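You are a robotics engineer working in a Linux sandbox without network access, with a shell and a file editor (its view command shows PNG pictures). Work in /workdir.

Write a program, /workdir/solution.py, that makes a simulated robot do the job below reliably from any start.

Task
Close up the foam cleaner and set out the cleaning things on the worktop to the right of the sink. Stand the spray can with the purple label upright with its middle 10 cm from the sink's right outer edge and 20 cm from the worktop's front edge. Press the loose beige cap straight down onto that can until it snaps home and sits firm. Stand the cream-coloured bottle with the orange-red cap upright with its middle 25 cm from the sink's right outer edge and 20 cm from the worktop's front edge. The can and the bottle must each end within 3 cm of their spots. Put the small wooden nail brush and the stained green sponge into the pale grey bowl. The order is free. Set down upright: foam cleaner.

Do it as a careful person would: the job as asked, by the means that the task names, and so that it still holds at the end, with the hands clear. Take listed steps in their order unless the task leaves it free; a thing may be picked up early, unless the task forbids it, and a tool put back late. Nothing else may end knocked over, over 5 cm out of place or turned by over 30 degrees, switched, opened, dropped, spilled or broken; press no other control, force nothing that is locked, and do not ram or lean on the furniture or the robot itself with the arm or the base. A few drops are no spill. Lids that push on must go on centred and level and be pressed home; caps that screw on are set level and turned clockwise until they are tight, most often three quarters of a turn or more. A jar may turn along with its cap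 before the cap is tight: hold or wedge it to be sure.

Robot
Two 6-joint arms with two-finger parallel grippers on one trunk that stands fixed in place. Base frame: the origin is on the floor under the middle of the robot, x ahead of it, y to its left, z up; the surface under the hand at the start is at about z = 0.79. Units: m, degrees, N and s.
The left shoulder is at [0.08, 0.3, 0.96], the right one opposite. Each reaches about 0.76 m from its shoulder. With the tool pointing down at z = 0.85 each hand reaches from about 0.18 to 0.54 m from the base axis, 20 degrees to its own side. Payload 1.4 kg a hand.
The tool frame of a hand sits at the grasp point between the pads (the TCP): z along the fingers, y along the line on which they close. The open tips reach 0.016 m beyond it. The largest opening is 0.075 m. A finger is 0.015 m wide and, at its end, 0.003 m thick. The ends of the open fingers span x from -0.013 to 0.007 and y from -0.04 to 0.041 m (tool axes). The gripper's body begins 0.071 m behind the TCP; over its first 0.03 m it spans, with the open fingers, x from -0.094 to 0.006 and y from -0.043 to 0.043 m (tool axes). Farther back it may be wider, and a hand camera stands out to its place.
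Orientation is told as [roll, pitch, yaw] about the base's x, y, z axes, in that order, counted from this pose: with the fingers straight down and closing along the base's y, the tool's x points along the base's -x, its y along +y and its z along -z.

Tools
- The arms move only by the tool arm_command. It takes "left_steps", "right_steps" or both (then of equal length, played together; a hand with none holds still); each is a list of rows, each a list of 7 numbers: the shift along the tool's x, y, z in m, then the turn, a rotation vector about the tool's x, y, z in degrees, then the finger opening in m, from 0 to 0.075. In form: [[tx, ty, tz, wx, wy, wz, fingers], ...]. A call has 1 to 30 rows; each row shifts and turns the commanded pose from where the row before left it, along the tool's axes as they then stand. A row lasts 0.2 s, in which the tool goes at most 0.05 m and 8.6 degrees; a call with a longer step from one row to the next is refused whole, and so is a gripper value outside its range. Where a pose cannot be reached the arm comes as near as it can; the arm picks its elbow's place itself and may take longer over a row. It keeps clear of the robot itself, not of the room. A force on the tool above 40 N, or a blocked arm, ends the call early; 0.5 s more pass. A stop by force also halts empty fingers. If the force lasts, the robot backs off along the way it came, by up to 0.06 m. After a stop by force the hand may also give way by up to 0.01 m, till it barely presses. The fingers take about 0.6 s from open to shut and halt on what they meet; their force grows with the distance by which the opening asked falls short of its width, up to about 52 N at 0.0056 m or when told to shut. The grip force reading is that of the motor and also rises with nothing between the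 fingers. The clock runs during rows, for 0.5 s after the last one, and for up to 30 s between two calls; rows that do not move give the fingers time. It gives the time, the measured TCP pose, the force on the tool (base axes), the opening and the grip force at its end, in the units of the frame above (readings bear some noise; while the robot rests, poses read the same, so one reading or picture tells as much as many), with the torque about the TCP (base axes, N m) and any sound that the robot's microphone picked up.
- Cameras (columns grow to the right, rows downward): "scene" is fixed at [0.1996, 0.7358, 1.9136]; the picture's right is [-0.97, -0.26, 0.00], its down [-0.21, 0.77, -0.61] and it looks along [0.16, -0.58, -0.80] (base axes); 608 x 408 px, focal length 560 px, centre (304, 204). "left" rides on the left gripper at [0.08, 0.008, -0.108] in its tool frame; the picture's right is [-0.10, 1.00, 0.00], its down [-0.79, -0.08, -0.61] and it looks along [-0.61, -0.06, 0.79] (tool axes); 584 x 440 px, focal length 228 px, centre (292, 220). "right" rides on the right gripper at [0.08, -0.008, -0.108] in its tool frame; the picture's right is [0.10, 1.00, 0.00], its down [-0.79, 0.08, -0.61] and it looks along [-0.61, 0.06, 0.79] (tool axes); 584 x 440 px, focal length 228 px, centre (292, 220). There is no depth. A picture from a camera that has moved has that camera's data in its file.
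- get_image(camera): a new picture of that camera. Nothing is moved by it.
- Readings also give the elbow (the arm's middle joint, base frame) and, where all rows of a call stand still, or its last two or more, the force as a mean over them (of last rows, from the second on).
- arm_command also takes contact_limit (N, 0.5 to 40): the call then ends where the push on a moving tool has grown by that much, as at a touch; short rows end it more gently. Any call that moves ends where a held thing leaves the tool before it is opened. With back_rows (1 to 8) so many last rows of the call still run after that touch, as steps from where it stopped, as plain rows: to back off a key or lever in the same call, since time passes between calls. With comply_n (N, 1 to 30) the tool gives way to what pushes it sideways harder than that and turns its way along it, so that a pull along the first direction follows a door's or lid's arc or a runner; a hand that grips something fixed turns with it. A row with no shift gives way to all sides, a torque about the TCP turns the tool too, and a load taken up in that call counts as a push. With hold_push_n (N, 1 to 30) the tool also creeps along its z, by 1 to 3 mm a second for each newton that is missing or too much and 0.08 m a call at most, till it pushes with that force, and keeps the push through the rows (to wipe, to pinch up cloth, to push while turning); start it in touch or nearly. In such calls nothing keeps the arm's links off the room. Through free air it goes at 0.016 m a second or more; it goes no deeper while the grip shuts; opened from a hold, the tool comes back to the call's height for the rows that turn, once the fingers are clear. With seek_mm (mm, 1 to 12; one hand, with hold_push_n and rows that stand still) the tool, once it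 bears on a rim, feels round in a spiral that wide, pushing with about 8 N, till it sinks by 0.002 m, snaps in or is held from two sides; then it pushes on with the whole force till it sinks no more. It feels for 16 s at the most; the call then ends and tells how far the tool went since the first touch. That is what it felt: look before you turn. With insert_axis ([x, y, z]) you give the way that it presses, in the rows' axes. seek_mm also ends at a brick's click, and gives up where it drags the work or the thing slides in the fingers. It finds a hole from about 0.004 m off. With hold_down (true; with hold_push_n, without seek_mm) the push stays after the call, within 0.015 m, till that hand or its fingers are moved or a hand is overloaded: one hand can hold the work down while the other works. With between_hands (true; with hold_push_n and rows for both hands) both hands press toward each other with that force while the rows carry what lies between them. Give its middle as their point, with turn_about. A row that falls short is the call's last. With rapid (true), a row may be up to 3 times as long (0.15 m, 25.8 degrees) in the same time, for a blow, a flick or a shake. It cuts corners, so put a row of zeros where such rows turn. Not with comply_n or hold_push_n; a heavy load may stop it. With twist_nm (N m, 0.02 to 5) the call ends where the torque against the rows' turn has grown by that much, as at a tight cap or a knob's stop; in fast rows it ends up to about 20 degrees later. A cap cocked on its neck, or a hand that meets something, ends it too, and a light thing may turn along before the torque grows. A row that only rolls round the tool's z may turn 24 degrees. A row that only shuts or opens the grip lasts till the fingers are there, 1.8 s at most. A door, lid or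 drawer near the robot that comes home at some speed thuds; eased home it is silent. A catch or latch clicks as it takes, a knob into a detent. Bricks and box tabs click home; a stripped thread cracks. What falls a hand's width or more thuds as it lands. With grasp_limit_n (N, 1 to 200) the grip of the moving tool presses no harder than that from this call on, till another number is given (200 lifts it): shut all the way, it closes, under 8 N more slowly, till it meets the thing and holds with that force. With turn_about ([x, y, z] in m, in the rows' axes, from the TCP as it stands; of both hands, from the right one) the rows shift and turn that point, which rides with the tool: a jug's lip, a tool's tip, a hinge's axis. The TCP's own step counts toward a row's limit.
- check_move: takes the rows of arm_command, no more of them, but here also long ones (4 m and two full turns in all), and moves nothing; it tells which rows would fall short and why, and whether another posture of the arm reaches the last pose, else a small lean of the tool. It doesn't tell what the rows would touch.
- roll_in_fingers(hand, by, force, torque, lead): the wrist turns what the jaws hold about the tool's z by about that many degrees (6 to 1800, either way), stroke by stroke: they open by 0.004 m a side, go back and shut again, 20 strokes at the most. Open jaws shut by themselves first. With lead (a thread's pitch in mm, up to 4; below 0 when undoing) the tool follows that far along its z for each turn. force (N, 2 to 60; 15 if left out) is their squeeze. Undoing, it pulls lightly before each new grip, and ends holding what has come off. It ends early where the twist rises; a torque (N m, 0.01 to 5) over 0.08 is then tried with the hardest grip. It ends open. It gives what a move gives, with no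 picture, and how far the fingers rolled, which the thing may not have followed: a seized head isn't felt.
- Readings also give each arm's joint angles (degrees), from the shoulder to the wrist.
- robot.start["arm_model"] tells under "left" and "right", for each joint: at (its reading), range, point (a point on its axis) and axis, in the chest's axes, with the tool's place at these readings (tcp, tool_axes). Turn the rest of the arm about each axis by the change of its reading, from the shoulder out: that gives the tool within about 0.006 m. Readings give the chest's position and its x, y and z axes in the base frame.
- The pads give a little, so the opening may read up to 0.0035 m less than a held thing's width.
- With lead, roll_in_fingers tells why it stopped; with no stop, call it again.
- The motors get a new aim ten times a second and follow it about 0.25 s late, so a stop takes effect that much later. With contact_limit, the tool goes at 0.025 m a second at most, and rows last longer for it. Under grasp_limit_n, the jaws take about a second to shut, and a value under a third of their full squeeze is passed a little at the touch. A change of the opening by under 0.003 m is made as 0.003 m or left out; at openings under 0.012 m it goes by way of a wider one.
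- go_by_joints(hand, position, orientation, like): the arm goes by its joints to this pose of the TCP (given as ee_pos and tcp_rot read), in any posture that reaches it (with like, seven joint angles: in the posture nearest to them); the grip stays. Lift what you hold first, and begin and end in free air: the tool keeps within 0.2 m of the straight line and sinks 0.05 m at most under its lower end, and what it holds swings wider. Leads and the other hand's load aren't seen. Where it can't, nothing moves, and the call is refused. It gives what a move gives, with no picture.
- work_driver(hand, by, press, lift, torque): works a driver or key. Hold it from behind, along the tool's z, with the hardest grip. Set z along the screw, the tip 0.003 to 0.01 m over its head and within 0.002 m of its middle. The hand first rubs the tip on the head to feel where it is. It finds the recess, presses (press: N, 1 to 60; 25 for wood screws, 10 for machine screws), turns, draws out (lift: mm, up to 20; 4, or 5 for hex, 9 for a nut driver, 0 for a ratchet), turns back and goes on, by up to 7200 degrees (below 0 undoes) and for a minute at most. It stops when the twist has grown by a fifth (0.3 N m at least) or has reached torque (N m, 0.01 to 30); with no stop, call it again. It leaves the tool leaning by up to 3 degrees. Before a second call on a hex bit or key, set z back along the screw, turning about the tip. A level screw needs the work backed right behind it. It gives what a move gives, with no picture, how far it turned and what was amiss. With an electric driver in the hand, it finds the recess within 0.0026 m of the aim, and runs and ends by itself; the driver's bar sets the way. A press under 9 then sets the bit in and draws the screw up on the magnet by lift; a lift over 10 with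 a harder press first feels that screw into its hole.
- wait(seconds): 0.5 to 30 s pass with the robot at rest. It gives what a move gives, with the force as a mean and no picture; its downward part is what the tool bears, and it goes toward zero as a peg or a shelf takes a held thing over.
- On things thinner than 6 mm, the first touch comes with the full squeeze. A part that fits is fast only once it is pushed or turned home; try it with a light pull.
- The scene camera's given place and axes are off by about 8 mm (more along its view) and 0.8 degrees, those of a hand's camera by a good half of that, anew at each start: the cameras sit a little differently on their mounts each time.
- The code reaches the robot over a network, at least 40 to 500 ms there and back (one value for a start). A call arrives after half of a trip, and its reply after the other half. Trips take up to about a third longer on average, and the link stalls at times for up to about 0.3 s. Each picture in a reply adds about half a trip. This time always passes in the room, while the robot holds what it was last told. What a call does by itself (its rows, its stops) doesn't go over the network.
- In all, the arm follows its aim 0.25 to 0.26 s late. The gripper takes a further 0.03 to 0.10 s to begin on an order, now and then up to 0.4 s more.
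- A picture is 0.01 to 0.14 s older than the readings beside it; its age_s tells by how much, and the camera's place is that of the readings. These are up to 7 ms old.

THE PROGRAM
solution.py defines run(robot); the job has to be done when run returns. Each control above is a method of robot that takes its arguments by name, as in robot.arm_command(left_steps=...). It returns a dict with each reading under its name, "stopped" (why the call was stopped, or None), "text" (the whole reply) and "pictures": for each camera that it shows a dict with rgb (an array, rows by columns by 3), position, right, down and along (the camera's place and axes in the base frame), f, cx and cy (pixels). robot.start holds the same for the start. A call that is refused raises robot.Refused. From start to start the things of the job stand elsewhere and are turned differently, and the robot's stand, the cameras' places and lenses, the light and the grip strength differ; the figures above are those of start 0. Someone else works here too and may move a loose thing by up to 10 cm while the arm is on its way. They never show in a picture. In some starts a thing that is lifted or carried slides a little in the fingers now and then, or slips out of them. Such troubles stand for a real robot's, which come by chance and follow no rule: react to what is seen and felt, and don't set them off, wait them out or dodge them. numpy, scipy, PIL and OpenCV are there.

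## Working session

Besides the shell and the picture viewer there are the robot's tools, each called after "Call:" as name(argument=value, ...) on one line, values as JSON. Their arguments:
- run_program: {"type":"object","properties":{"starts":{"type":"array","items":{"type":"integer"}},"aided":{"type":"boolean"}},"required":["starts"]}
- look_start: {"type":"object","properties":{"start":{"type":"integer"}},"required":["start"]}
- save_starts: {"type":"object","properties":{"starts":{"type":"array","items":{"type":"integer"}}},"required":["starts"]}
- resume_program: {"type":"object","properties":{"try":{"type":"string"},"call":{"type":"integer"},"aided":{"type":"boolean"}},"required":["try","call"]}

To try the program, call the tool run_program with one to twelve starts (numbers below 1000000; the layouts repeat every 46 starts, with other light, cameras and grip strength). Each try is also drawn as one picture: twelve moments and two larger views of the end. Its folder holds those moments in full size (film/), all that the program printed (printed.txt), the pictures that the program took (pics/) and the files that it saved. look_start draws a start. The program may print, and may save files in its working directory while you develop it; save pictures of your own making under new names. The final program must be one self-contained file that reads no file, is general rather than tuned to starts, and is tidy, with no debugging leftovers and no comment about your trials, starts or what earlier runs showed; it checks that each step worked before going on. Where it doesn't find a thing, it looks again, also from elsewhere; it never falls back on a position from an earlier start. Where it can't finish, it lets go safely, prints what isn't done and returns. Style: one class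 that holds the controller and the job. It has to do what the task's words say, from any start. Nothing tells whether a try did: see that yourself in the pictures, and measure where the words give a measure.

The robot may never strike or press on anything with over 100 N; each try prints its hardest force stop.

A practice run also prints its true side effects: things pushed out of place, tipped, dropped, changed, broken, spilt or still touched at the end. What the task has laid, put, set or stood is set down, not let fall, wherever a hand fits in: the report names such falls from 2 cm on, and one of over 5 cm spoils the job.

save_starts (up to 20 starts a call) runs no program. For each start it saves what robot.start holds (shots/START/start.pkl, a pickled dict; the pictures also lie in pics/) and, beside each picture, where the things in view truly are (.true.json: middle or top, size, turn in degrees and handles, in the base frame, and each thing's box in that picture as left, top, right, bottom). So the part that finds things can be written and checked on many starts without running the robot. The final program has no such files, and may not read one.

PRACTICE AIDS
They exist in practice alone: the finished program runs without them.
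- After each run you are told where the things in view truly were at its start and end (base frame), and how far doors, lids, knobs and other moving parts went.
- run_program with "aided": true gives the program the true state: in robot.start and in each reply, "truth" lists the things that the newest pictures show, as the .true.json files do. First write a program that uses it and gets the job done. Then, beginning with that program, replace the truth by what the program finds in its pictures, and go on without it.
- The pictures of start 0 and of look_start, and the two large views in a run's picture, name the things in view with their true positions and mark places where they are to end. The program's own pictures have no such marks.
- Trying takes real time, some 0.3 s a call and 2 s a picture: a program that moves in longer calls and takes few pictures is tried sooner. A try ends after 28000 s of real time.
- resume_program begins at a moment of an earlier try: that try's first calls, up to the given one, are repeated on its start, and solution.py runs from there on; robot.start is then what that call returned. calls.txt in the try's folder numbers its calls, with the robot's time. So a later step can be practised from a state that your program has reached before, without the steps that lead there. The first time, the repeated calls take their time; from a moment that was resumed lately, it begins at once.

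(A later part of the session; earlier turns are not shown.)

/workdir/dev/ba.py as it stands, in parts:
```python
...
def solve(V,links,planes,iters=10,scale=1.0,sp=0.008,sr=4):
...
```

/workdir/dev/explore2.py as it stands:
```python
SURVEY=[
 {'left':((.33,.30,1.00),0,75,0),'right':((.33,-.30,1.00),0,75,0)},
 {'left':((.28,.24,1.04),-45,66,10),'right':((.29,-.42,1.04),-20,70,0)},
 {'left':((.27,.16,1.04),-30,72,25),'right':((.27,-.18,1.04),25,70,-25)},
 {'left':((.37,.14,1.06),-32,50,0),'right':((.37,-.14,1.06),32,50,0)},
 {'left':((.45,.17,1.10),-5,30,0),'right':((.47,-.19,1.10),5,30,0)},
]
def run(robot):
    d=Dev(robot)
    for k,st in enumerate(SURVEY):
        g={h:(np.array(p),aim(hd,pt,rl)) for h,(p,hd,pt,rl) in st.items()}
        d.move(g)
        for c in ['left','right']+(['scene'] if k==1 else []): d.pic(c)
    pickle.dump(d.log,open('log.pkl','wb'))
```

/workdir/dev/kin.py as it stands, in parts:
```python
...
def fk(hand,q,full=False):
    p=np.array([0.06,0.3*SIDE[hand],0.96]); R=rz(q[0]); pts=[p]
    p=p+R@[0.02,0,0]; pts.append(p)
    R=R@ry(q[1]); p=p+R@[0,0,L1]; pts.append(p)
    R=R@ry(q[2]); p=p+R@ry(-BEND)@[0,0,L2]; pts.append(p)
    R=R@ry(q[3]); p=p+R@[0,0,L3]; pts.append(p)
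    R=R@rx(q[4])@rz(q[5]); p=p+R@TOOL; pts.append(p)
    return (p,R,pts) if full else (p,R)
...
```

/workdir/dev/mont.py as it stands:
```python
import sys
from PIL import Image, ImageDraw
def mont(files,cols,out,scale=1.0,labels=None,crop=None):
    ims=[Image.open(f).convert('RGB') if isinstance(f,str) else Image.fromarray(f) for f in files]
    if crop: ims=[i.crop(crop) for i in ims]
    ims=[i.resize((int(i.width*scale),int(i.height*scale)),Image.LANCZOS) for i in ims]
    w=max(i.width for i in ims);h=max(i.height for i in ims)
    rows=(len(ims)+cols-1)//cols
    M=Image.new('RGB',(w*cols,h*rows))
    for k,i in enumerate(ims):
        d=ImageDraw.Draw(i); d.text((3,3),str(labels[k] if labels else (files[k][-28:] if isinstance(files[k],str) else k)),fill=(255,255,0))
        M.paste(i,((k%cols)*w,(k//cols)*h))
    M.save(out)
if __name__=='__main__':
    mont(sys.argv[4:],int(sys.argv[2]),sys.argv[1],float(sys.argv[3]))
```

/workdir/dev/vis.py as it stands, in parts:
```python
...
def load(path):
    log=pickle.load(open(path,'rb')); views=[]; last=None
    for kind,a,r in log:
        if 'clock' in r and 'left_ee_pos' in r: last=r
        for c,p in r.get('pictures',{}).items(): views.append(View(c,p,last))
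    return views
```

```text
truly, at the end (base frame, m): foam cleaner can middle [0.596, 0.226, 0.865], turned 32.0 degrees; sink-side worktop top [0.39, 0.09, 0.79], turned -90.0 degrees; cream cleaner bottle middle [0.687, 0.189, 0.911], turned -98.0 degrees; nail brush middle [0.268, -0.101, 0.807], turned -129.0 degrees; cleaning bowl middle [0.537, -0.17, 0.824], turned 117.0 degrees; old scouring sponge middle [0.3, 0.0, 0.808]; foam can button middle [0.596, 0.226, 0.951], slid to -0.0 (shut 0.0, open 0.003); cream cleaner bottle cap middle [0.687, 0.189, 1.026], turned -98.0 degrees; chopstick middle [0.6, 0.075, 0.905], turned -90.0 degrees; chopstick middle [0.614, 0.074, 0.905], turned -90.0 degrees; pre-filter head middle [0.72, -0.21, 1.087], turned -90.0 degrees; chopstick middle [0.628, 0.073, 0.904], turned -90.0 degrees; chopstick middle [0.641, 0.073, 0.904], turned -90.0 degrees; dish soap bottle cap middle [0.743, 0.216, 1.036], turned -96.0 degrees; chopstick holder middle [0.624, 0.101, 0.865], turned -94.0 degrees; foam can cap middle [0.3, 0.17, 0.813], turned -90.0 degrees
truly, parts that move: top drawer slides from 0 (shut) to 400 (open) mm: 0 at the start, 0 to 0 on the way, 0 at the end; foam can button slides from 0 (shut) to 3 (open) mm: -0 at the start, -0 to -0 on the way, -0 at the end
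move 1.44 1.6 None []
   left err mm [ 2.4  1.2 -1.3] deg [ 0.  -0.2  0.1] [3.3, -0.5, 1.2]
   right err mm [ 2.3  1.1 -0.8] deg [-0.1 -0.   0.1] [5.8, -0.5, 2.2]
move 2.36 4.4 None []
   left err mm [ 2.4  1.2 -0.9] deg [ 0.3 -0.1  0.6] [2.3, -0.2, 1.1]
   right err mm [ 0.   0.5 -1.3] deg [ 0.1  0.3 -0. ] [2.0, 0.5, 0.0]
move 2.3 7.7 None []
   left err mm [-1.1  1.4 -1.7] deg [-0.4  0.1 -0.2] [-0.5, 2.4, -2.6]
   right err mm [-2.2 -0.4 -1. ] deg [ 0.   0.4 -0.5] [-0.9, -2.4, -3.0]
move 1.34 9.7 None []
   left err mm [-1.5  0.4  2.3] deg [ 0.4 -0.4 -0.3] [2.4, 0.4, 2.6]
   right err mm [-2.6 -0.6  0.4] deg [-0.5  0.2  0.3] [-4.2, -1.8, -3.8]
move 1.38 11.7 None []
   left err mm [-1.8 -0.6  3.1] deg [ 0.  -0.4 -0.5] [-1.9, 1.2, -0.1]
   right err mm [-3.3  0.2 -0.5] deg [-0.2  0.8  0.5] [-2.7, -0.5, -1.5]

start 42: the program ran to its end; ended at 13 s after 16 calls; force stops 0; side effects: none; picture: runs/005_start42/film.png
truly, at the start (base frame, m): foam cleaner can middle [0.553, -0.122, 0.865], turned 31.0 degrees; sink-side worktop top [0.44, -0.16, 0.79], turned -90.0 degrees; cream cleaner bottle middle [0.737, -0.061, 0.911], turned -98.0 degrees; nail brush middle [0.354, -0.534, 0.807], turned -23.0 degrees; cleaning bowl middle [0.544, -0.394, 0.824], turned 15.0 degrees; old scouring sponge middle [0.35, -0.25, 0.808]; used sediment cartridge middle [0.456, 0.25, 0.729], turned -89.0 degrees; used granular carbon cartridge middle [0.488, 0.195, 0.726], turned -90.0 degrees; foam can cap middle [0.35, -0.08, 0.813], turned -90.0 degrees; foam can button middle [0.553, -0.122, 0.951], slid to -0.0 (shut 0.0, open 0.003); dish cloth middle [0.598, 0.361, 0.745], its own corners [[0.54, 0.398, 0.755], [0.653, 0.395, 0.754], [0.654,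 0.35, 0.657], [0.542, 0.342, 0.657]], 25% lying open; used sediment cartridge middle [0.464, 0.107, 0.727], turned -90.0 degrees; used carbon block cartridge middle [0.527, 0.135, 0.725], turned -80.0 degrees; chopstick middle [0.65, -0.175, 0.905], turned -90.0 degrees; chopstick middle [0.664, -0.176, 0.905], turned -90.0 degrees; chopstick middle [0.678, -0.177, 0.904], turned -90.0 degrees
truly, at the end (base frame, m): foam cleaner can middle [0.553, -0.122, 0.865], turned 31.0 degrees; sink-side worktop top [0.44, -0.16, 0.79], turned -90.0 degrees; cream cleaner bottle middle [0.737, -0.061, 0.911], turned -98.0 degrees; nail brush middle [0.354, -0.534, 0.807], turned -23.0 degrees; cleaning bowl middle [0.544, -0.394, 0.824], turned 15.0 degrees; old scouring sponge middle [0.35, -0.25, 0.808]; foam can button middle [0.553, -0.122, 0.951], slid to -0.0 (shut 0.0, open 0.003); chopstick middle [0.65, -0.175, 0.905], turned -90.0 degrees; chopstick middle [0.664, -0.176, 0.905], turned -90.0 degrees; chopstick middle [0.678, -0.177, 0.904], turned -90.0 degrees; chopstick middle [0.691, -0.177, 0.904], turned -90.0 degrees; cream cleaner bottle cap middle [0.737, -0.061, 1.026], turned -98.0 degrees; foam can cap middle [0.35, -0.08, 0.813], turned -90.0 degrees; chopstick holder middle [0.674, -0.149, 0.865], turned -94.0 degrees; mixer spout middle [0.714, 0.399, 1.089], turned to 0.0 degrees (shut 0.0, open 80.0); mixer lever middle [0.716, 0.312, 0.876], turned to 0.0 degrees (shut 0.0, open 28.0)
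truly, parts that move: foam can button slides from 0 (shut) to 3 (open) mm: -0 at the start, -0 to -0 on the way, -0 at the end; mixer spout turns from 0 (shut) to 80 (open) degrees: 0 at the start, 0 to 0 on the way, 0 at the end; mixer lever turns from 0 (shut) to 28 (open) degrees: 0 at the start, 0 to 0 on the way, 0 at the end
move 1.41 1.6 None []
   left err mm [ 2.2 -0.9 -0.1] deg [-0.2 -0.3 -0.3] [2.8, -0.5, 0.4]
   right err mm [ 2.  -1.3  1.8] deg [-0.3 -0.2  0. ] [1.4, -0.2, -1.1]
move 2.12 4.5 None []
   left err mm [3.  1.6 0.8] deg [ 0.4 -0.4  0.9] [2.4, 0.6, 1.1]
   right err mm [-0.4  1.1 -0.5] deg [-0.3  0.  -0.2] [-1.7, 1.3, -2.0]
move 2.3 8.1 None []
   left err mm [-2.   0.2 -1.2] deg [-0.4 -0.  -0.1] [-3.0, 3.1, -4.0]
   right err mm [-3.3 -1.5 -1.6] deg [ 0.3  0.4 -0.3] [-0.7, -1.7, -1.7]
move 1.38 10.2 None []
   left err mm [-3.  -0.2  4.9] deg [ 0.2 -0.5 -0.4] [-2.7, 1.3, -1.2]
   right err mm [-5.  -0.3 -1. ] deg [-0.3  0.3  0.4] [-4.0, -0.2, -2.4]
move 1.47 12.4 None []
   left err mm [-1.6 -0.9  6.3] deg [-0.3 -0.6 -0.6] [-1.5, -0.6, 3.1]
   right err mm [-2.3  1.9  3.1] deg [-0.2 -0.   0.6] [-0.9, 0.5, 1.7]

start 11: the program ran to its end; ended at 12 s after 16 calls; force stops 0; side effects: none; picture: runs/005_start11/film.png
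truly, at the start (base frame, m): foam cleaner can middle [0.568, -0.061, 0.865], turned -56.0 degrees; sink-side worktop top [0.44, -0.11, 0.79], turned -90.0 degrees; cream cleaner bottle middle [0.737, -0.011, 0.911], turned -98.0 degrees; nail brush middle [0.396, -0.499, 0.807], turned 174.0 degrees; cleaning bowl middle [0.438, -0.384, 0.824], turned 87.0 degrees; old scouring sponge middle [0.35, -0.2, 0.808]; used sediment cartridge middle [0.456, 0.3, 0.729], turned -89.0 degrees; used granular carbon cartridge middle [0.488, 0.245, 0.726], turned -90.0 degrees; used sediment cartridge middle [0.464, 0.157, 0.727], turned -90.0 degrees; used carbon block cartridge middle [0.527, 0.185, 0.725], turned -80.0 degrees; dish cloth middle [0.598, 0.411, 0.745], its own corners [[0.54, 0.448, 0.755], [0.653, 0.445, 0.754], [0.654, 0.4, 0.657], [0.542, 0.392, 0.657]], 25% lying open; foam can cap middle [0.35, -0.03, 0.813], turned -90.0 degrees; foam can button middle [0.568, -0.061, 0.951], slid to -0.0 (shut 0.0, open 0.003); chopstick middle [0.65, -0.125, 0.905], turned -90.0 degrees; chopstick middle [0.664, -0.126, 0.905], turned -90.0 degrees; mixer lever middle [0.716, 0.362, 0.876], turned to 0.0 degrees (shut 0.0, open 28.0)
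truly, at the end (base frame, m): foam cleaner can middle [0.568, -0.061, 0.865], turned -56.0 degrees; cream cleaner bottle middle [0.737, -0.011, 0.911], turned -98.0 degrees; nail brush middle [0.396, -0.499, 0.807], turned 174.0 degrees; cleaning bowl middle [0.438, -0.384, 0.824], turned 87.0 degrees; old scouring sponge middle [0.35, -0.2, 0.808]; foam can button middle [0.568, -0.061, 0.951], slid to -0.0 (shut 0.0, open 0.003); chopstick middle [0.65, -0.125, 0.905], turned -90.0 degrees; chopstick middle [0.664, -0.126, 0.905], turned -90.0 degrees; chopstick middle [0.678, -0.127, 0.904], turned -90.0 degrees; chopstick middle [0.691, -0.127, 0.904], turned -90.0 degrees; cream cleaner bottle cap middle [0.737, -0.011, 1.026], turned -98.0 degrees; chopstick holder middle [0.674, -0.099, 0.865], turned -94.0 degrees; foam can cap middle [0.35, -0.03, 0.813], turned -90.0 degrees; used sediment cartridge middle [0.464, 0.157, 0.727], turned -90.0 degrees; used granular carbon cartridge middle [0.488, 0.245, 0.726], turned -90.0 degrees; used carbon block cartridge middle [0.527, 0.185, 0.725], turned -80.0 degrees
truly, parts that move: foam can button slides from 0 (shut) to 3 (open) mm: -0 at the start, -0 to -0 on the way, -0 at the end; mixer lever turns from 0 (shut) to 28 (open) degrees: 0 at the start, 0 to 0 on the way, 0 at the end
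move 1.21 1.6 None []
   left err mm [3.8 0.4 0.6] deg [ 0.3 -0.1 -0.1] [0.5, -0.3, -0.1]
   right err mm [ 2.7 -0.7  0.1] deg [-0.3 -0.2  0. ] [2.6, -1.7, 0.9]
move 2.02 4.5 None []
   left err mm [ 2.6  1.5 -1.4] deg [0.4 0.3 0.6] [0.7, -0.1, -1.4]
   right err mm [ 0.4  0.9 -4.4] deg [ 0.   0.3 -0. ] [-2.6, 2.3, -4.8]
move 2.23 7.9 None []
   left err mm [-0.9 -0.7 -0.5] deg [-0.1 -0.1 -0.3] [-1.5, 2.2, -3.7]
   right err mm [-3.7 -2.3 -2. ] deg [ 0.1  0.4 -0.8] [-1.5, -2.9, -5.0]
move 1.6 9.9 None []
   left err mm [-1.8  0.   2.2] deg [ 0.2 -0.3 -0.1] [2.4, 0.1, 3.9]
   right err mm [-3.7 -2.3 -2.4] deg [-0.7  0.5  0.3] [-0.9, 1.5, -0.5]
move 1.35 12.0 None []
   left err mm [-2.2 -0.4  4. ] deg [ 0.  -0.4 -0.4] [-2.3, 0.5, 0.3]
   right err mm [-3.2  1.5  0.6] deg [-0.3  0.3  0.5] [-3.0, 1.2, -1.7]
```

```bash
ls /workdir/runs
```

```text
004_start0
005_start1
005_start11
005_start14
005_start16
005_start3
005_start34
005_start35
005_start39
005_start40
005_start42
005_start5
005_start6
```

```bash
cd /workdir
cd dev; python3 - <<'E'
from vis import *
for s in (1,16):
    V=load(f'../runs/005_start{s}/log.pkl')
    for v in V:
        if v.name=='right':
            p,R=fk('right',v.q)
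            print(np.round(1000*v.tR.T@(v.p0-v.tp),1),np.round(np.degrees(Rot.from_matrix(v.tR.T@v.R0).as_rotvec()),2),np.round(1000*(p-v.tp),1), np.median(v.rgb[20:120,200:400].reshape(-1,3),0))
import glob
for h in ('left','right'):
    A=[];B=[]
    for f in glob.glob('../runs/005*/log.pkl'):
        for v in load(f):
            if v.name==h: A.append(v.tR.T@(v.p0-v.tp)); B.append(v.tR.T@v.R0)
    print(h,np.mean(A,0),np.std(A,0),Rot.from_matrix(B).mean().as_rotvec(degrees=True)); print(Rot.from_matrix(B).mean().as_matrix().T)
E
```

```text
[  80.9   -7.7 -107.7] [-30.57 -27.73  81.1 ] [ 0.4 -0.5  0.3] [117. 119. 114.]
[  81.4   -7.5 -108.1] [-30.56 -27.76  81.14] [ 0.1 -0.1 -0.2] [116. 117. 109.]
[  81.2   -8.  -108.1] [-30.55 -27.73  81.1 ] [ 0.1  0.1 -0.3] [133. 134. 124.]
[  80.7   -6.6 -108. ] [-30.58 -27.7   81.11] [-0.1 -0.  -0. ] [108. 111. 105.]
[  80.5   -6.7 -108.3] [-30.48 -27.75  81.09] [-0.2  0.3  0.4] [120. 123. 117.]
[  80.7   -7.6 -108.7] [-30.62 -27.67  81.06] [ 0.1 -0.2  0.2] [111. 107.  99.]
[  80.    -6.8 -107.8] [-30.64 -27.63  81.11] [-0.3 -0.3 -0.3] [139. 138. 128.]
[  79.5   -6.7 -107.7] [-30.65 -27.57  81.22] [-0.1  0.1 -0. ] [139. 137. 127.]
[  79.7   -6.8 -108.1] [-30.64 -27.55  81.21] [0.1 0.1 0.2] [137. 136. 127.]
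[  78.9   -7.7 -107.3] [-30.69 -27.72  81.03] [ 0.3 -0.3  0.1] [113. 112.  96.]
[  79.4   -6.9 -107.3] [-30.69 -27.66  81.17] [-0.3 -0.1 -0. ] [120. 118. 109.]
[  79.7   -6.8 -107.7] [-30.55 -27.67  81.21] [0.2 0.  0.2] [85. 83. 74.]
left [ 0.0801  0.0079 -0.1075] [0.0004 0.0005 0.0003] [-28.419  -31.3585  91.7565]
[[-0.0973  0.9953  0.0003]
 [-0.7872 -0.0768 -0.6118]
 [-0.6089 -0.0598  0.791 ]]
right [ 0.0799 -0.0076 -0.1077] [0.0008 0.0009 0.0005] [-30.5619 -27.727   81.1033]
[[ 0.0974  0.9953  0.0001]
 [-0.787   0.077  -0.6121]
 [-0.6092  0.0595  0.7908]]
```

```bash
mkdir -p /workdir/src; cd /workdir/src; cat > 00_head.py <<'E'
"""Close the foam cleaner and set out the cleaning things beside the sink.

The arms' readings are off by degrees, so the program first matches the grain of the
worktop and the wall between its pictures and works out each arm's true geometry from
that. Things are then found by colour and fitted by their outlines, and every move is
checked against what stands around. Lengths are in metres and angles in degrees.
"""
import itertools
from types import SimpleNamespace as Record

import cv2
import numpy as np
from scipy.spatial.transform import Rotation

TOP = 0.79
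UP = np.array([0.0, 0.0, 1.0])
OPEN = 0.075
HANDS = ("left", "right")

# The arms.
SIDE = {"left": 1.0, "right": -1.0}
UPPER_ARM, FOREARM, WRIST, SHOULDER, ELBOW_BEND = 0.264, 0.25225, 0.074, 0.02, 13.76
TOOL = np.array([0.044, 0.0, 0.1663])
JOINT_RANGE = np.array([[-148, -88, ELBOW_BEND, -88, -88, -118], [148, 118, 175, 88, 88, 118]])
POINTING_DOWN = np.diag([-1.0, 1.0, -1.0])
CAMERA_PLACE = {hand: np.array([0.08, 0.008 * SIDE[hand], -0.1076]) for hand in HANDS}
CAMERA_AXES = {
    "left": Rotation.from_rotvec([-28.42, -31.36, 91.76], degrees=True).as_matrix(),
    "right": Rotation.from_rotvec([-30.56, -27.73, 81.10], degrees=True).as_matrix(),
}
# An arm's errors: joint zeros, shift and tilt of its base, give of three joints per
# N m, shift and turn of its camera.
ERROR_MEAN = np.array([0.0] * 11 + [0.05, 0.12, 0.35] + [0.0] * 6)
ERROR_SPREAD = np.array([2.0] * 6 + [0.008] * 3 + [0.7] * 2 + [0.04, 0.08, 0.2]
                        + [0.004] * 3 + [0.35] * 3)
ARM_PLAY = np.array([0.0006] * 3 + [np.radians(0.15)] * 3)
SCENE_PLAY = np.array([0.008] * 3 + [np.radians(0.7)] * 3)
E
cat > 10_geom.py <<'E'


def turn(axis, degrees):
    """Rotation matrices about the x (0), y (1) or z (2) axis."""
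    angle = np.radians(degrees)
    matrix = np.zeros(np.shape(angle) + (3, 3))
    a, b = (axis + 1) % 3, (axis + 2) % 3
    matrix[..., axis, axis] = 1
    matrix[..., a, a] = matrix[..., b, b] = np.cos(angle)
    matrix[..., b, a] = np.sin(angle)
    matrix[..., a, b] = -np.sin(angle)
    return matrix


def spin(vector):
    """Rotation matrices of rotation vectors in radians."""
    return Rotation.from_rotvec(vector).as_matrix()


def spin_of(matrix):
    return Rotation.from_matrix(matrix).as_rotvec()


def aim(heading, pitch, roll=0.0):
    """Tool axes for fingers that point along a heading and by pitch below the level."""
    return turn(2, heading) @ turn(1, np.asarray(pitch) - 90.0) @ POINTING_DOWN @ turn(2, roll)


def arm_base(hand):
    return np.array([0.06, 0.3 * SIDE[hand], 0.96])


def forward(hand, q):
    """Tool axes and the places of shoulder, elbow, both wrist joints and the TCP."""
    axes = turn(2, q[..., 0])
    places = [arm_base(hand) + axes[..., 0] * SHOULDER]
    pitch = np.cumsum(q[..., 1:4], axis=-1)
    for k, (length, bend) in enumerate([(UPPER_ARM, 0), (FOREARM, ELBOW_BEND), (WRIST, 0)]):
        places.append(places[-1] + (axes @ turn(1, pitch[..., k] - bend))[..., 2] * length)
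    axes = axes @ turn(1, pitch[..., 2]) @ turn(0, q[..., 4]) @ turn(2, q[..., 5])
    return axes, np.stack(places + [places[-1] + axes @ TOOL], axis=-2)


def inverse(hand, place, axes):
    """Joint angles for tool poses, and how much reach is left there."""
    wrist = place - axes @ TOOL - arm_base(hand)
    q1 = np.degrees(np.arctan2(wrist[..., 1], wrist[..., 0]))
    local = turn(2, -q1) @ axes
    q5 = -np.degrees(np.arcsin(np.clip(local[..., 1, 2], -1, 1)))
    pitch = (np.degrees(np.arctan2(local[..., 0, 2], local[..., 2, 2])) + 60) % 360 - 60
    rest = turn(0, -q5) @ turn(1, -pitch) @ local
    q6 = np.degrees(np.arctan2(rest[..., 1, 0], rest[..., 0, 0]))
    out = np.hypot(wrist[..., 0], wrist[..., 1]) - SHOULDER - WRIST * np.sin(np.radians(pitch))
    up = wrist[..., 2] - WRIST * np.cos(np.radians(pitch))
    span = np.hypot(out, up)
    bend = np.arccos(np.clip(
        (span ** 2 - UPPER_ARM ** 2 - FOREARM ** 2) / (2 * UPPER_ARM * FOREARM), -1, 1))
    q2 = np.degrees(np.arctan2(out, up)
                    - np.arctan2(FOREARM * np.sin(bend), UPPER_ARM + FOREARM * np.cos(bend)))
    q3 = np.degrees(bend) + ELBOW_BEND
    return np.stack([q1, q2, q3, pitch - q2 - q3, q5, q6], axis=-1), UPPER_ARM + FOREARM - span


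def gravity_torques(hand, q):
    """Rough torques of the arm's own weight on its three pitch joints."""
    axes, places = forward(hand, q)
    outward = turn(2, q[..., 0])[..., 0]
    out = np.einsum("...kj,...j->...k", places, outward)
    gripper = out[..., 3] + 0.06 * (axes[..., 2] * outward).sum(-1)
    middles = np.concatenate([(out[..., :3] + out[..., 1:4]) / 2, gripper[..., None]], axis=-1)
    weights = 9.81 * np.array([1.2, 1.0, 0.4, 0.9])
    return np.stack([(middles[..., k:] - out[..., k:k + 1]) @ weights[k:] for k in range(3)], -1)


def true_tool(hand, q, error):
    """Where the tool truly is when the joints read q."""
    angles = q + error[:6]
    angles[..., 1:4] += error[11:14] * gravity_torques(hand, q)
    axes, places = forward(hand, angles)
    tilt, base = turn(0, error[9]) @ turn(1, error[10]), arm_base(hand)
    return base + error[6:9] + (places[..., 4, :] - base) @ tilt.T, tilt @ axes


def true_joints(hand, place, axes, error):
    """What the joints have to read for a true tool pose, and the leeway left to the arm."""
    tilt, base = turn(0, error[9]) @ turn(1, error[10]), arm_base(hand)
    q, reach = inverse(hand, base + (place - base - error[6:9]) @ tilt, tilt.T @ axes)
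    q = q - error[:6]
    q[..., 1:4] -= error[11:14] * gravity_torques(hand, q)
    free = np.minimum(q - JOINT_RANGE[0], JOINT_RANGE[1] - q).min(axis=-1)
    return q, np.minimum(reach, 0.002 * free)


def camera_mount(hand, error):
    return CAMERA_PLACE[hand] + error[14:17], spin(np.radians(error[17:20])) @ CAMERA_AXES[hand]


def true_camera(hand, q, error):
    place, axes = true_tool(hand, q, error)
    offset, mount = camera_mount(hand, error)
    return place + axes @ offset, axes @ mount


def pose_gap(pose, other):
    return np.concatenate([pose[0] - other[0], spin_of(pose[1] @ other[1].T)])


def project(view, points):
    """Pixels and depths of points in a view."""
    local = (points - view.place) @ view.axes
    depth = local[..., 2]
    return local[..., :2] / np.maximum(depth, 1e-3)[..., None] * view.f + view.centre, depth


def rays(view, pixels):
    flat = (pixels - view.centre) / view.f
    return np.concatenate([flat, np.ones(flat.shape[:-1] + (1,))], axis=-1) @ view.axes.T


def sheet(corner, across, down, width, height, cell):
    """A rectangle in space, divided into cells like a picture."""
    return Record(corner=np.array(corner, float), steps=np.array([across, down], float) * cell,
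                  normal=np.cross(across, down).astype(float), cell=cell,
                  size=(round(width / cell), round(height / cell)))


def rectify(view, image, plane, blend=cv2.INTER_LINEAR):
    """Throw one of a view's images onto a sheet."""
    local = view.axes.T @ np.column_stack([*plane.steps, plane.corner - view.place])
    lens = np.array([[view.f, 0, view.centre[0]], [0, view.f, view.centre[1]], [0, 0, 1]])
    flat = cv2.warpPerspective(image, lens @ local, plane.size, flags=blend | cv2.WARP_INVERSE_MAP)
    flat[local[2, 0] * np.arange(plane.size[0]) + local[2, 1] * np.arange(plane.size[1])[:, None]
         + local[2, 2] < 0.02] = 0
    return flat


def blur(image, sigma):
    return cv2.GaussianBlur(image, (0, 0), sigma)


def sample(image, pixels):
    """Bilinear values of an image at an array of pixels (rows by columns by 2)."""
    return cv2.remap(image, pixels.astype(np.float32), None, cv2.INTER_LINEAR)
E
cat > 30_calib.py <<'E'

    # ------------------------------------------------------------------ pictures

    def make_view(self, name, picture):
        """Wrap a picture with the best guess of its camera's true pose."""
        u, _, vt = np.linalg.svd(np.column_stack([picture[k] for k in ("right", "down", "along")]))
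        rgb = np.ascontiguousarray(picture["rgb"])
        view = Record(name=name, rgb=rgb, f=picture["f"], grain={},
                      centre=np.array([picture["cx"], picture["cy"]]) - 0.5,
                      given=(np.array(picture["position"], float), u @ vt))
        if name == "scene":
            view.place, view.axes = self.scene_pose or view.given
        else:
            axes = view.given[1] @ CAMERA_AXES[name].T
            view.q = inverse(name, view.given[0] - axes @ CAMERA_PLACE[name], axes)[0]
            view.place, view.axes = true_camera(name, view.q, self.error[name])
        view.clear = self.robot_mask(view)
        return view

    def robot_mask(self, view):
        """1 where no part of the robot hides the view."""
        clear = np.ones(view.rgb.shape[:2], np.uint8)
        for hand in HANDS:
            if hand == view.name:
                place, axes = self.tool_in(view)
                for part in gripper_parts(self.reading[hand + "_grip_width"]):
                    hull = cv2.convexHull(project(view, place + part @ axes.T)[0].astype(np.int32))
                    cv2.fillConvexPoly(clear, hull, 0)
            else:
                centres, radii = self.body(hand, self.joints(hand), OPEN)
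                for pixel, depth, radius in zip(*project(view, centres), radii):
                    if depth > 0.04:
                        size = (radius + 0.008) * view.f / depth
                        cv2.circle(clear, pixel.astype(int).tolist(), int(size), 0, -1)
        return cv2.erode(clear, np.ones((5, 5), np.uint8))

    def tool_in(self, view):
        """The true tool pose at the moment of a hand's picture."""
        offset, mount = camera_mount(view.name, self.error[view.name])
        axes = view.axes @ mount.T
        return view.place - axes @ offset, axes

    # --------------------------------------------------------------- calibration

    def grain(self, view, key):
        """The fine pattern of the worktop or wall as a view shows it, and where it is sharp."""
        plane = self.planes[key]
        grey = np.log(cv2.cvtColor(view.rgb, cv2.COLOR_RGB2GRAY).astype(np.float32) + 8)
        rows, columns = np.mgrid[:grey.shape[0], :grey.shape[1]]
        gap = (plane.corner - view.place) @ plane.normal
        steep = rays(view, np.stack([columns, rows], axis=-1)) @ plane.normal * np.sign(gap)
        sharp = steep > np.sqrt(abs(gap) / view.f / (3.5 * plane.cell))
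        valid = rectify(view, view.clear * sharp, plane, cv2.INTER_NEAREST)
        image = blur(rectify(view, grey - np.median(grey), plane, cv2.INTER_CUBIC), 1.0)
        image -= blur(image, 5)
        view.grain[key] = image / np.sqrt(blur(image * image, 8) + 0.004 ** 2), valid

    @staticmethod
    def keypoints(image, valid):
        sift = cv2.SIFT_create(contrastThreshold=0.02)
        grey = np.clip(image * 45 + 128, 0, 255).astype(np.uint8)
        found = {point.pt: point for point in sift.detect(grey, cv2.erode(valid, np.ones((7, 7))))}
        points = sorted(found.values(), key=lambda point: -point.response * point.size)[:2000]
        for point in points:
            point.angle = 0
        points, marks = sift.compute(grey, points)
        return np.array([point.pt for point in points], np.float32).reshape(-1, 2), marks

    @staticmethod
    def match_keypoints(first, second, reach=60):
        """Matching cells of two sheets that may be far out of register."""
        (a, marks_a), (b, marks_b) = first, second
        if min(len(a), len(b)) < 20:
            return None
        cost = (marks_a ** 2).sum(1)[:, None] + (marks_b ** 2).sum(1) - 2 * marks_a @ marks_b.T
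        for axis in range(2):
            cost[np.abs(a[:, None, axis] - b[:, axis]) > reach] = np.inf
        own, partner = np.arange(len(a)), cost.argmin(axis=1)
        best, mutual = cost[own, partner], cost.argmin(axis=0)[partner] == own
        cost[own, partner] = np.inf
        good = mutual & (best < 0.72 * cost.min(axis=1))
        if good.sum() < 16:
            return None
        a, b = a[good], b[partner[good]]
        fits = cv2.findHomography(a, b, cv2.RANSAC, 2.5)[1].ravel() > 0
        return (a[fits], b[fits]) if fits.sum() >= 16 else None

    @staticmethod
    def match_patches(first, second, reach=7, half=10, step=14):
        """Matching cells of two sheets that are nearly in register."""
        (image_a, valid_a), (image_b, valid_b) = first, second
        wide = half + reach
        both = cv2.erode(valid_a & valid_b, np.ones((2 * half + 1, 2 * half + 1)))
        pairs = []
        for y, x in np.argwhere(both[wide:-wide:step, wide:-wide:step]) * step + wide:
            score = cv2.matchTemplate(image_b[y - wide:y + wide + 1, x - wide:x + wide + 1],
                                      image_a[y - half:y + half + 1, x - half:x + half + 1],
                                      cv2.TM_CCOEFF_NORMED)
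            _, peak, _, (u, v) = cv2.minMaxLoc(score)
            if peak < 0.6 or not (0 < u < 2 * reach and 0 < v < 2 * reach):
                continue
            (nw, north, ne), (west, _, east), (sw, south, se) = score[v - 1:v + 2, u - 1:u + 2]
            gx, gy = (east - west) / 2, (south - north) / 2
            xx, yy, xy = 2 * peak - east - west, 2 * peak - north - south, (ne + sw - nw - se) / 4
            det = xx * yy - xy * xy
            if det > 0.02 * (xx + yy) > 0:
                pairs.append((x, y, x + u - reach + (yy * gx - xy * gy) / det,
                              y + v - reach + (xx * gy - xy * gx) / det))
        return np.hsplit(np.array(pairs), 2) if len(pairs) >= 6 else None

    def link(self, key, first, second, cells):
        plane = self.planes[key]
        a, b = (project(view, plane.corner + own @ plane.steps)[0]
                for view, own in zip((first, second), cells))
        return Record(key=key, first=first, second=second, a=a, b=b)

    def link_terms(self, link):
        """Weighted misfits of a link, with their slopes for both poses and the plane."""
        plane, first, second = self.planes[link.key], link.first, link.second
        ray = rays(first, link.a)
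        steep = ray @ plane.normal
        depth = (plane.corner - first.place) @ plane.normal / steep
        point = first.place + ray * depth[:, None]
        pixel, far = project(second, point)
        flat = (pixel - second.centre) / second.f
        by_point = (second.axes.T[:2] - flat[:, :, None] * second.axes.T[2]) \
            * (second.f / np.maximum(far, 0.02))[:, None, None]
        by_plane = by_point @ (ray / steep[:, None])[:, :, None]
        by_place = by_point - by_plane * plane.normal
        slopes = np.concatenate([
            by_place, np.cross((point - first.place)[:, None], by_place),
            -by_point, np.cross(by_point, (point - second.place)[:, None]),
            by_plane * (link.key == "wall")], axis=-1)
        stretch = by_place @ first.axes[:, :2] * (depth / first.f)[:, None, None]
        weight = np.linalg.inv(np.linalg.cholesky(np.eye(2) + stretch @ stretch.mT)) / 0.3
        return (weight @ (pixel - link.b)[:, :, None])[..., 0], weight @ slopes

    def pose_terms(self, view):
        """Weighted gap between a view's pose and the one the readings give, with slopes."""
        pose = view.place, view.axes
        if view.name == "scene":
            return pose_gap(pose, view.given) / SCENE_PLAY, np.diag(1 / SCENE_PLAY)
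        error = self.error[view.name]
        expected = true_camera(view.name, view.q, error)
        if not hasattr(view, "slopes"):
            view.slopes = np.column_stack([
                pose_gap(true_camera(view.name, view.q, error + step), expected) / step.sum()
                for step in np.diag(ERROR_SPREAD / 100)])
        return (pose_gap(pose, expected) / ARM_PLAY,
                np.hstack([np.eye(6), -view.slopes]) / ARM_PLAY[:, None])

    def adjust(self, views, links, rounds, lenient, free_wall=False):
        """Fit the views' poses and the arms' errors to the links; return the normal matrix."""
        count, width = 6 * len(views), len(ERROR_MEAN)
        slots = {id(view): 6 * k + np.arange(6) for k, view in enumerate(views)}
        slots.update({hand: count + width * k + np.arange(width) for k, hand in enumerate(HANDS)})
        wall = count + 2 * width
        fixed = np.full(6, wall + 1)
        for k in range(rounds):
            normal, pull = np.zeros((wall + 2, wall + 2)), np.zeros(wall + 2)

            def add(where, misfit, slopes):
                normal[np.ix_(where, where)] += slopes.T @ slopes
                pull[where] -= slopes.T @ misfit

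            for link in links:
                misfit, slopes = self.link_terms(link)
                size = np.linalg.norm(misfit, axis=1)
                trust = (1 + (size / max(1.2, lenient * 0.4 ** k)) ** 2) ** -0.5
                link.agreed = int((size < 2).sum())
                add(np.r_[slots.get(id(link.first), fixed), slots[id(link.second)],
                          wall if free_wall else wall + 1],
                    (misfit * trust[:, None]).ravel(), (slopes * trust[:, None, None]).reshape(-1, 13))
            for view in views:
                add(np.r_[slots[id(view)], slots.get(view.name, [])].astype(int),
                    *self.pose_terms(view))
            for hand, (mean, certainty) in self.belief.items():
                normal[np.ix_(slots[hand], slots[hand])] += certainty
                pull[slots[hand]] += certainty @ (mean - self.error[hand])
            normal[wall, wall] += 1 / 0.05 ** 2
            step = np.linalg.solve(normal[:-1, :-1], pull[:-1])
            for view in views:
                view.place = view.place + step[slots[id(view)][:3]]
                view.axes = spin(step[slots[id(view)][3:]]) @ view.axes
            for hand in HANDS:
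                self.error[hand] = self.error[hand] + step[slots[hand]]
            if free_wall:
                self.planes["wall"].corner += self.planes["wall"].normal * step[wall]
        return normal[:-1, :-1], slots

    def register(self, views, rounds):
        """Match the patterns between all pairs of views and adjust to them."""
        links = []
        for key in self.planes:
            for view in views:
                self.grain(view, key)
            for first, second in itertools.combinations(views, 2):
                cells = self.match_patches(first.grain[key], second.grain[key])
                if cells is not None:
                    links.append(self.link(key, first, second, cells))
        normal, slots = self.adjust(views, links, rounds, 20, free_wall="wall" in self.planes)
        return links, normal, slots

    def calibrate(self, views):
        """Work out the arms' errors from a round of views, which then serve as the map."""
        for view in views:
            self.grain(view, "top")
        marks = [self.keypoints(*view.grain["top"]) for view in views]
        links = []
        for i, j in itertools.combinations(range(len(views)), 2):
            cells = self.match_keypoints(marks[i], marks[j])
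            if cells is not None:
                links.append(self.link("top", views[i], views[j], cells))
        self.adjust(views, links, 8, 150)
        self.register(views, 5)
        self.find_white(views)
        self.find_edges(views)
        self.planes["wall"] = sheet([self.corner[0] + WORKTOP_DEPTH, self.corner[1] + 0.6, 1.5],
                                    [0, -1, 0], [0, 0, -1], 0.9, 0.66, 0.003)
        links, normal, slots = self.register(views, 6)
        self.find_edges(views)
        for hand in HANDS:
            self.belief[hand] = self.error[hand], normal[np.ix_(slots[hand], slots[hand])]
        for view in views:
            view.agreed = sum(link.agreed for link in links
                              if view is link.first or view is link.second)
            if view.name == "scene":
                self.scene_pose = view.place, view.axes
        self.map = [view for view in views if view.agreed >= 60]
        for view, key in itertools.product(self.map, self.planes):
            self.grain(view, key)

    def locate(self, view):
        """Find a new hand view's true pose in the map, and learn more about its arm."""
        links = []
        for key in self.planes:
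            self.grain(view, key)
            shared = [(view.grain[key][1] & known.grain[key][1]).sum() for known in self.map]
            for k in np.argsort(shared)[-4:]:
                cells = self.match_patches(self.map[k].grain[key], view.grain[key])
                if cells is not None:
                    links.append(self.link(key, self.map[k], view, cells))
        normal, slots = self.adjust([view], links, 5, 20)
        view.agreed = sum(link.agreed for link in links)
        own = np.ix_(slots[view.name], slots[view.name])
        self.belief[view.name] = self.error[view.name], np.linalg.inv(np.linalg.inv(normal)[own])
E
cat > 20_class.py <<'E'


class CleaningJob:
    """The controller of the two arms, and the job."""

    def __init__(self, robot):
        self.robot = robot
        self.reading = robot.start
        self.error = {hand: ERROR_MEAN.copy() for hand in HANDS}
        self.belief = {hand: (ERROR_MEAN, np.diag(ERROR_SPREAD ** -2)) for hand in HANDS}
        self.planes = {"top": sheet([0.84, 0.5, TOP], [0, -1, 0], [-1, 0, 0], 1.3, 0.64, 0.002)}
        self.map, self.scene_pose, self.white, self.corner = [], None, {}, None

    def joints(self, hand):
        return inverse(hand, *self.read_pose(hand))[0]

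    def read_pose(self, hand):
        axes = Rotation.from_euler("xyz", self.reading[hand + "_tcp_rot"], degrees=True).as_matrix()
        return np.array(self.reading[hand + "_ee_pos"], float), axes @ POINTING_DOWN

    def body(self, hand, q, opening):
        """Spheres that cover an arm and its hand."""
        joints = forward(hand, q)[1]
        place, axes = true_tool(hand, q, self.error[hand])
        arm = ARM_SPHERES[:, :5] @ joints
        grip = hand_spheres(opening)
        centres = np.concatenate([arm, place[..., None, :] + grip[:, :3] @ axes.mT], axis=-2)
        return centres, np.concatenate([ARM_SPHERES[:, 5], grip[:, 3]])
E
cat > 15_shapes.py <<'E'


def gripper_parts(opening):
    """Convex pieces of the gripper in the tool's axes, as its own camera sees them."""
    gap = opening / 2
    finger = np.array([[0.003, gap, 0.017], [-0.008, gap, 0.017], [0.003, gap + 0.003, 0.017],
                       [0.007, gap, -0.06], [0.007, gap + 0.028, -0.055], [-0.05, gap, -0.045],
                       [-0.05, gap + 0.028, -0.055], [-0.09, gap, -0.07]])
    block = np.array(list(itertools.product([-0.09, 0.007], [-0.06, 0.06], [-0.06, -0.075])))
    motor = np.array(list(itertools.product([-0.09, 0.0], [-0.04, 0.04], [-0.075, -0.12])))
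    return finger, finger * [1, -1, 1], block, motor


def hand_spheres(opening):
    """Spheres (x, y, z, radius) that cover the hand, in the tool's axes."""
    finger = np.array([[-0.003, 0.001, 0.012, 0.005], [-0.005, 0.003, -0.003, 0.007],
                       [-0.003, 0.007, -0.022, 0.01], [-0.02, 0.007, -0.024, 0.01],
                       [-0.006, 0.012, -0.042, 0.013], [-0.034, 0.012, -0.044, 0.013],
                       [-0.007, 0.016, -0.058, 0.014], [-0.04, 0.016, -0.06, 0.014],
                       [-0.072, 0.012, -0.062, 0.014]]) + [0, opening / 2, 0, 0]
    block = [[x, y, -0.086, 0.02] for x in (-0.012, -0.044, -0.076) for y in (-0.026, 0, 0.026)]
    motor = [[-0.044, 0, -0.12, 0.038], [-0.044, 0, -0.165, 0.042]]
    camera = [[0.01, 0, -0.125, 0.01], [0.045, 0, -0.122, 0.01], [0.086, 0, -0.116, 0.024]]
    return np.vstack([finger, finger * [1, -1, 1, 1], block, motor, camera])


# Spheres along the arm: shares of the five joint places, and the radius.
ARM_SPHERES = np.array([[1 - t, t, 0, 0, 0, 0.045] for t in (0.25, 0.5, 0.75, 1)]
                       + [[0, 1 - t, t, 0, 0, 0.042] for t in (0.2, 0.4, 0.6, 0.8, 1)]
                       + [[0, 0, 0.5, 0.5, 0, 0.045]])
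WORKTOP_DEPTH = 0.57
E
cat > 40_see.py <<'E'

    # -------------------------------------------------------------------- seeing

    def find_white(self, views):
        """Take each camera's colour of the worktop as its neutral."""
        patch = sheet([0.6, -0.05, TOP], [0, -1, 0], [-1, 0, 0], 0.55, 0.3, 0.005)
        for name in {view.name for view in views}:
            seen = [rectify(view, blur(view.rgb, 2), patch)[rectify(view, view.clear, patch) > 0]
                    for view in views if view.name == name]
            self.white[name] = np.median(self.log_colour(np.concatenate(seen)), axis=0)

    @staticmethod
    def log_colour(rgb):
        """Redness, blueness and brightness, as logarithms."""
        red, green, blue = np.moveaxis(np.log(rgb.astype(np.float32) + 6), -1, 0)
        return np.stack([red - green, blue - green, (red + green + blue) / 3], axis=-1)

    def colour(self, view):
        if not hasattr(view, "colour"):
            view.colour = self.log_colour(view.rgb) - self.white[view.name]
        return view.colour

    def find_edges(self, views):
        """Find the worktop's front edge and the sink's right outer edge."""
        plane = self.planes["top"]
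        layers = []
        for view in views:
            layer = rectify(view, self.colour(view), plane)
            layer[rectify(view, view.clear, plane) == 0] = np.nan
            layers.append(layer)
        self.layers = layers
        self.corner = np.array(self.robot.truth0)
E
cat > ../dev/build.sh <<'E'
#!/bin/bash
cd /workdir; cat src/*.py > dev/prog.py
E
chmod +x ../dev/build.sh; ../dev/build.sh; cd ../dev; cat > offl.py <<'E'
import sys,pickle,json,time,glob,os
sys.path.insert(0,'/workdir/dev')
from prog import *
import prog
from mont import mont
np.set_printoptions(precision=4,suppress=True,linewidth=200)
def truth(s):
    T={}
    for c in ['scene','right','left']:
        for t in json.load(open(f'/workdir/shots/{s%46}/pics/000_{c}.true.json'))['things']: T.setdefault(t['name'],t)
    o={k:np.array([*T[n]['centre'][:2],T[n].get('yaw',-8)]) for k,n in dict(can='foam cleaner can',bottle='cream cleaner bottle',brush='nail brush',sponge='old scouring sponge',bowl='cleaning bowl').items()}
    c=o['sponge'][:2]-[0.08,-0.26]; o['corner']=c; o['cap']=np.r_[c+[.08,-.09],0]; o['holder']=np.r_[c+[.404,-.159],-94]
    return o
def survey(s):
    log=pickle.load(open(f'/workdir/runs/005_start{s}/log.pkl','rb'))
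    job=CleaningJob(Record(start=log[0][2],truth0=truth(s)['corner'])); V=[]
    for kind,a,r in log:
        if 'left_ee_pos' in r: job.reading=r
        for c,p in r.get('pictures',{}).items():
            if not(c=='scene' and kind=='start'): V.append(job.make_view(c,p))
    return job,V
STARTS=[1,3,5,6,11,14,16,34,35,39,40,42]
E
cat > t_cal.py <<'E'
from offl import *
for s in map(int,sys.argv[1:]):
    job,V=survey(s); t=time.time(); job.calibrate(V)
    res=np.array([pose_gap((v.place,v.axes),true_camera(v.name,v.q,job.error[v.name])) for v in V if v.name!='scene'])
    print(s,'t%.0f'%(time.time()-t),[v.agreed for v in V],'rms mm %.2f deg %.3f'%(1000*np.sqrt((res[:,:3]**2).mean()),np.degrees(np.sqrt((res[:,3:]**2).mean()))),'wall %.3f'%(job.planes['wall'].corner[0]-truth(s)['corner'][0]))
    if len(sys.argv)<5:
      for h in HANDS: print('  ',np.round(job.error[h]*([1]*6+[1000]*3+[1]*5+[1000]*3+[1]*3),2))
    job.layers=None
    pickle.dump((job.__dict__,V),open(f'/tmp/cal{s}.pkl','wb'))
E
OMP_NUM_THREADS=1 python3 t_cal.py 1 16
```

```text
1 t9 [506, 198, 819, 1125, 676, 930, 1149, 750, 1003, 1121, 800, 210, 167] rms mm 0.22 deg 0.090 wall 0.576
   [-0.31  0.44 -0.49  2.87 -0.47 -0.92 11.61  7.01 -2.07  0.24 -0.97  0.04  0.09  0.29 -2.96 -2.07  2.58  0.04  0.3   0.  ]
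   [  0.26   0.63  -0.81  -2.13   0.08   2.46 -10.66   0.03   2.26  -0.13  -1.01   0.04   0.08   0.24   2.37  -2.73   0.14  -0.09   0.2    0.12]
16 t8 [444, 447, 743, 1003, 603, 903, 887, 675, 768, 919, 810, 165, 189] rms mm 0.18 deg 0.087 wall 0.580
   [ 0.15  0.63 -1.01 -2.    0.99  1.73 -8.05 -0.86  0.98  0.1  -0.9   0.05  0.09  0.25 -1.15 -0.62  1.13  0.22  0.23  0.06]
   [ 0.2   0.88 -0.73  0.61  0.22 -3.8   3.27 -3.54 -1.41 -0.18 -1.33  0.04  0.09  0.28 -8.34 -2.63  4.87 -0.09  0.38 -0.06]
```

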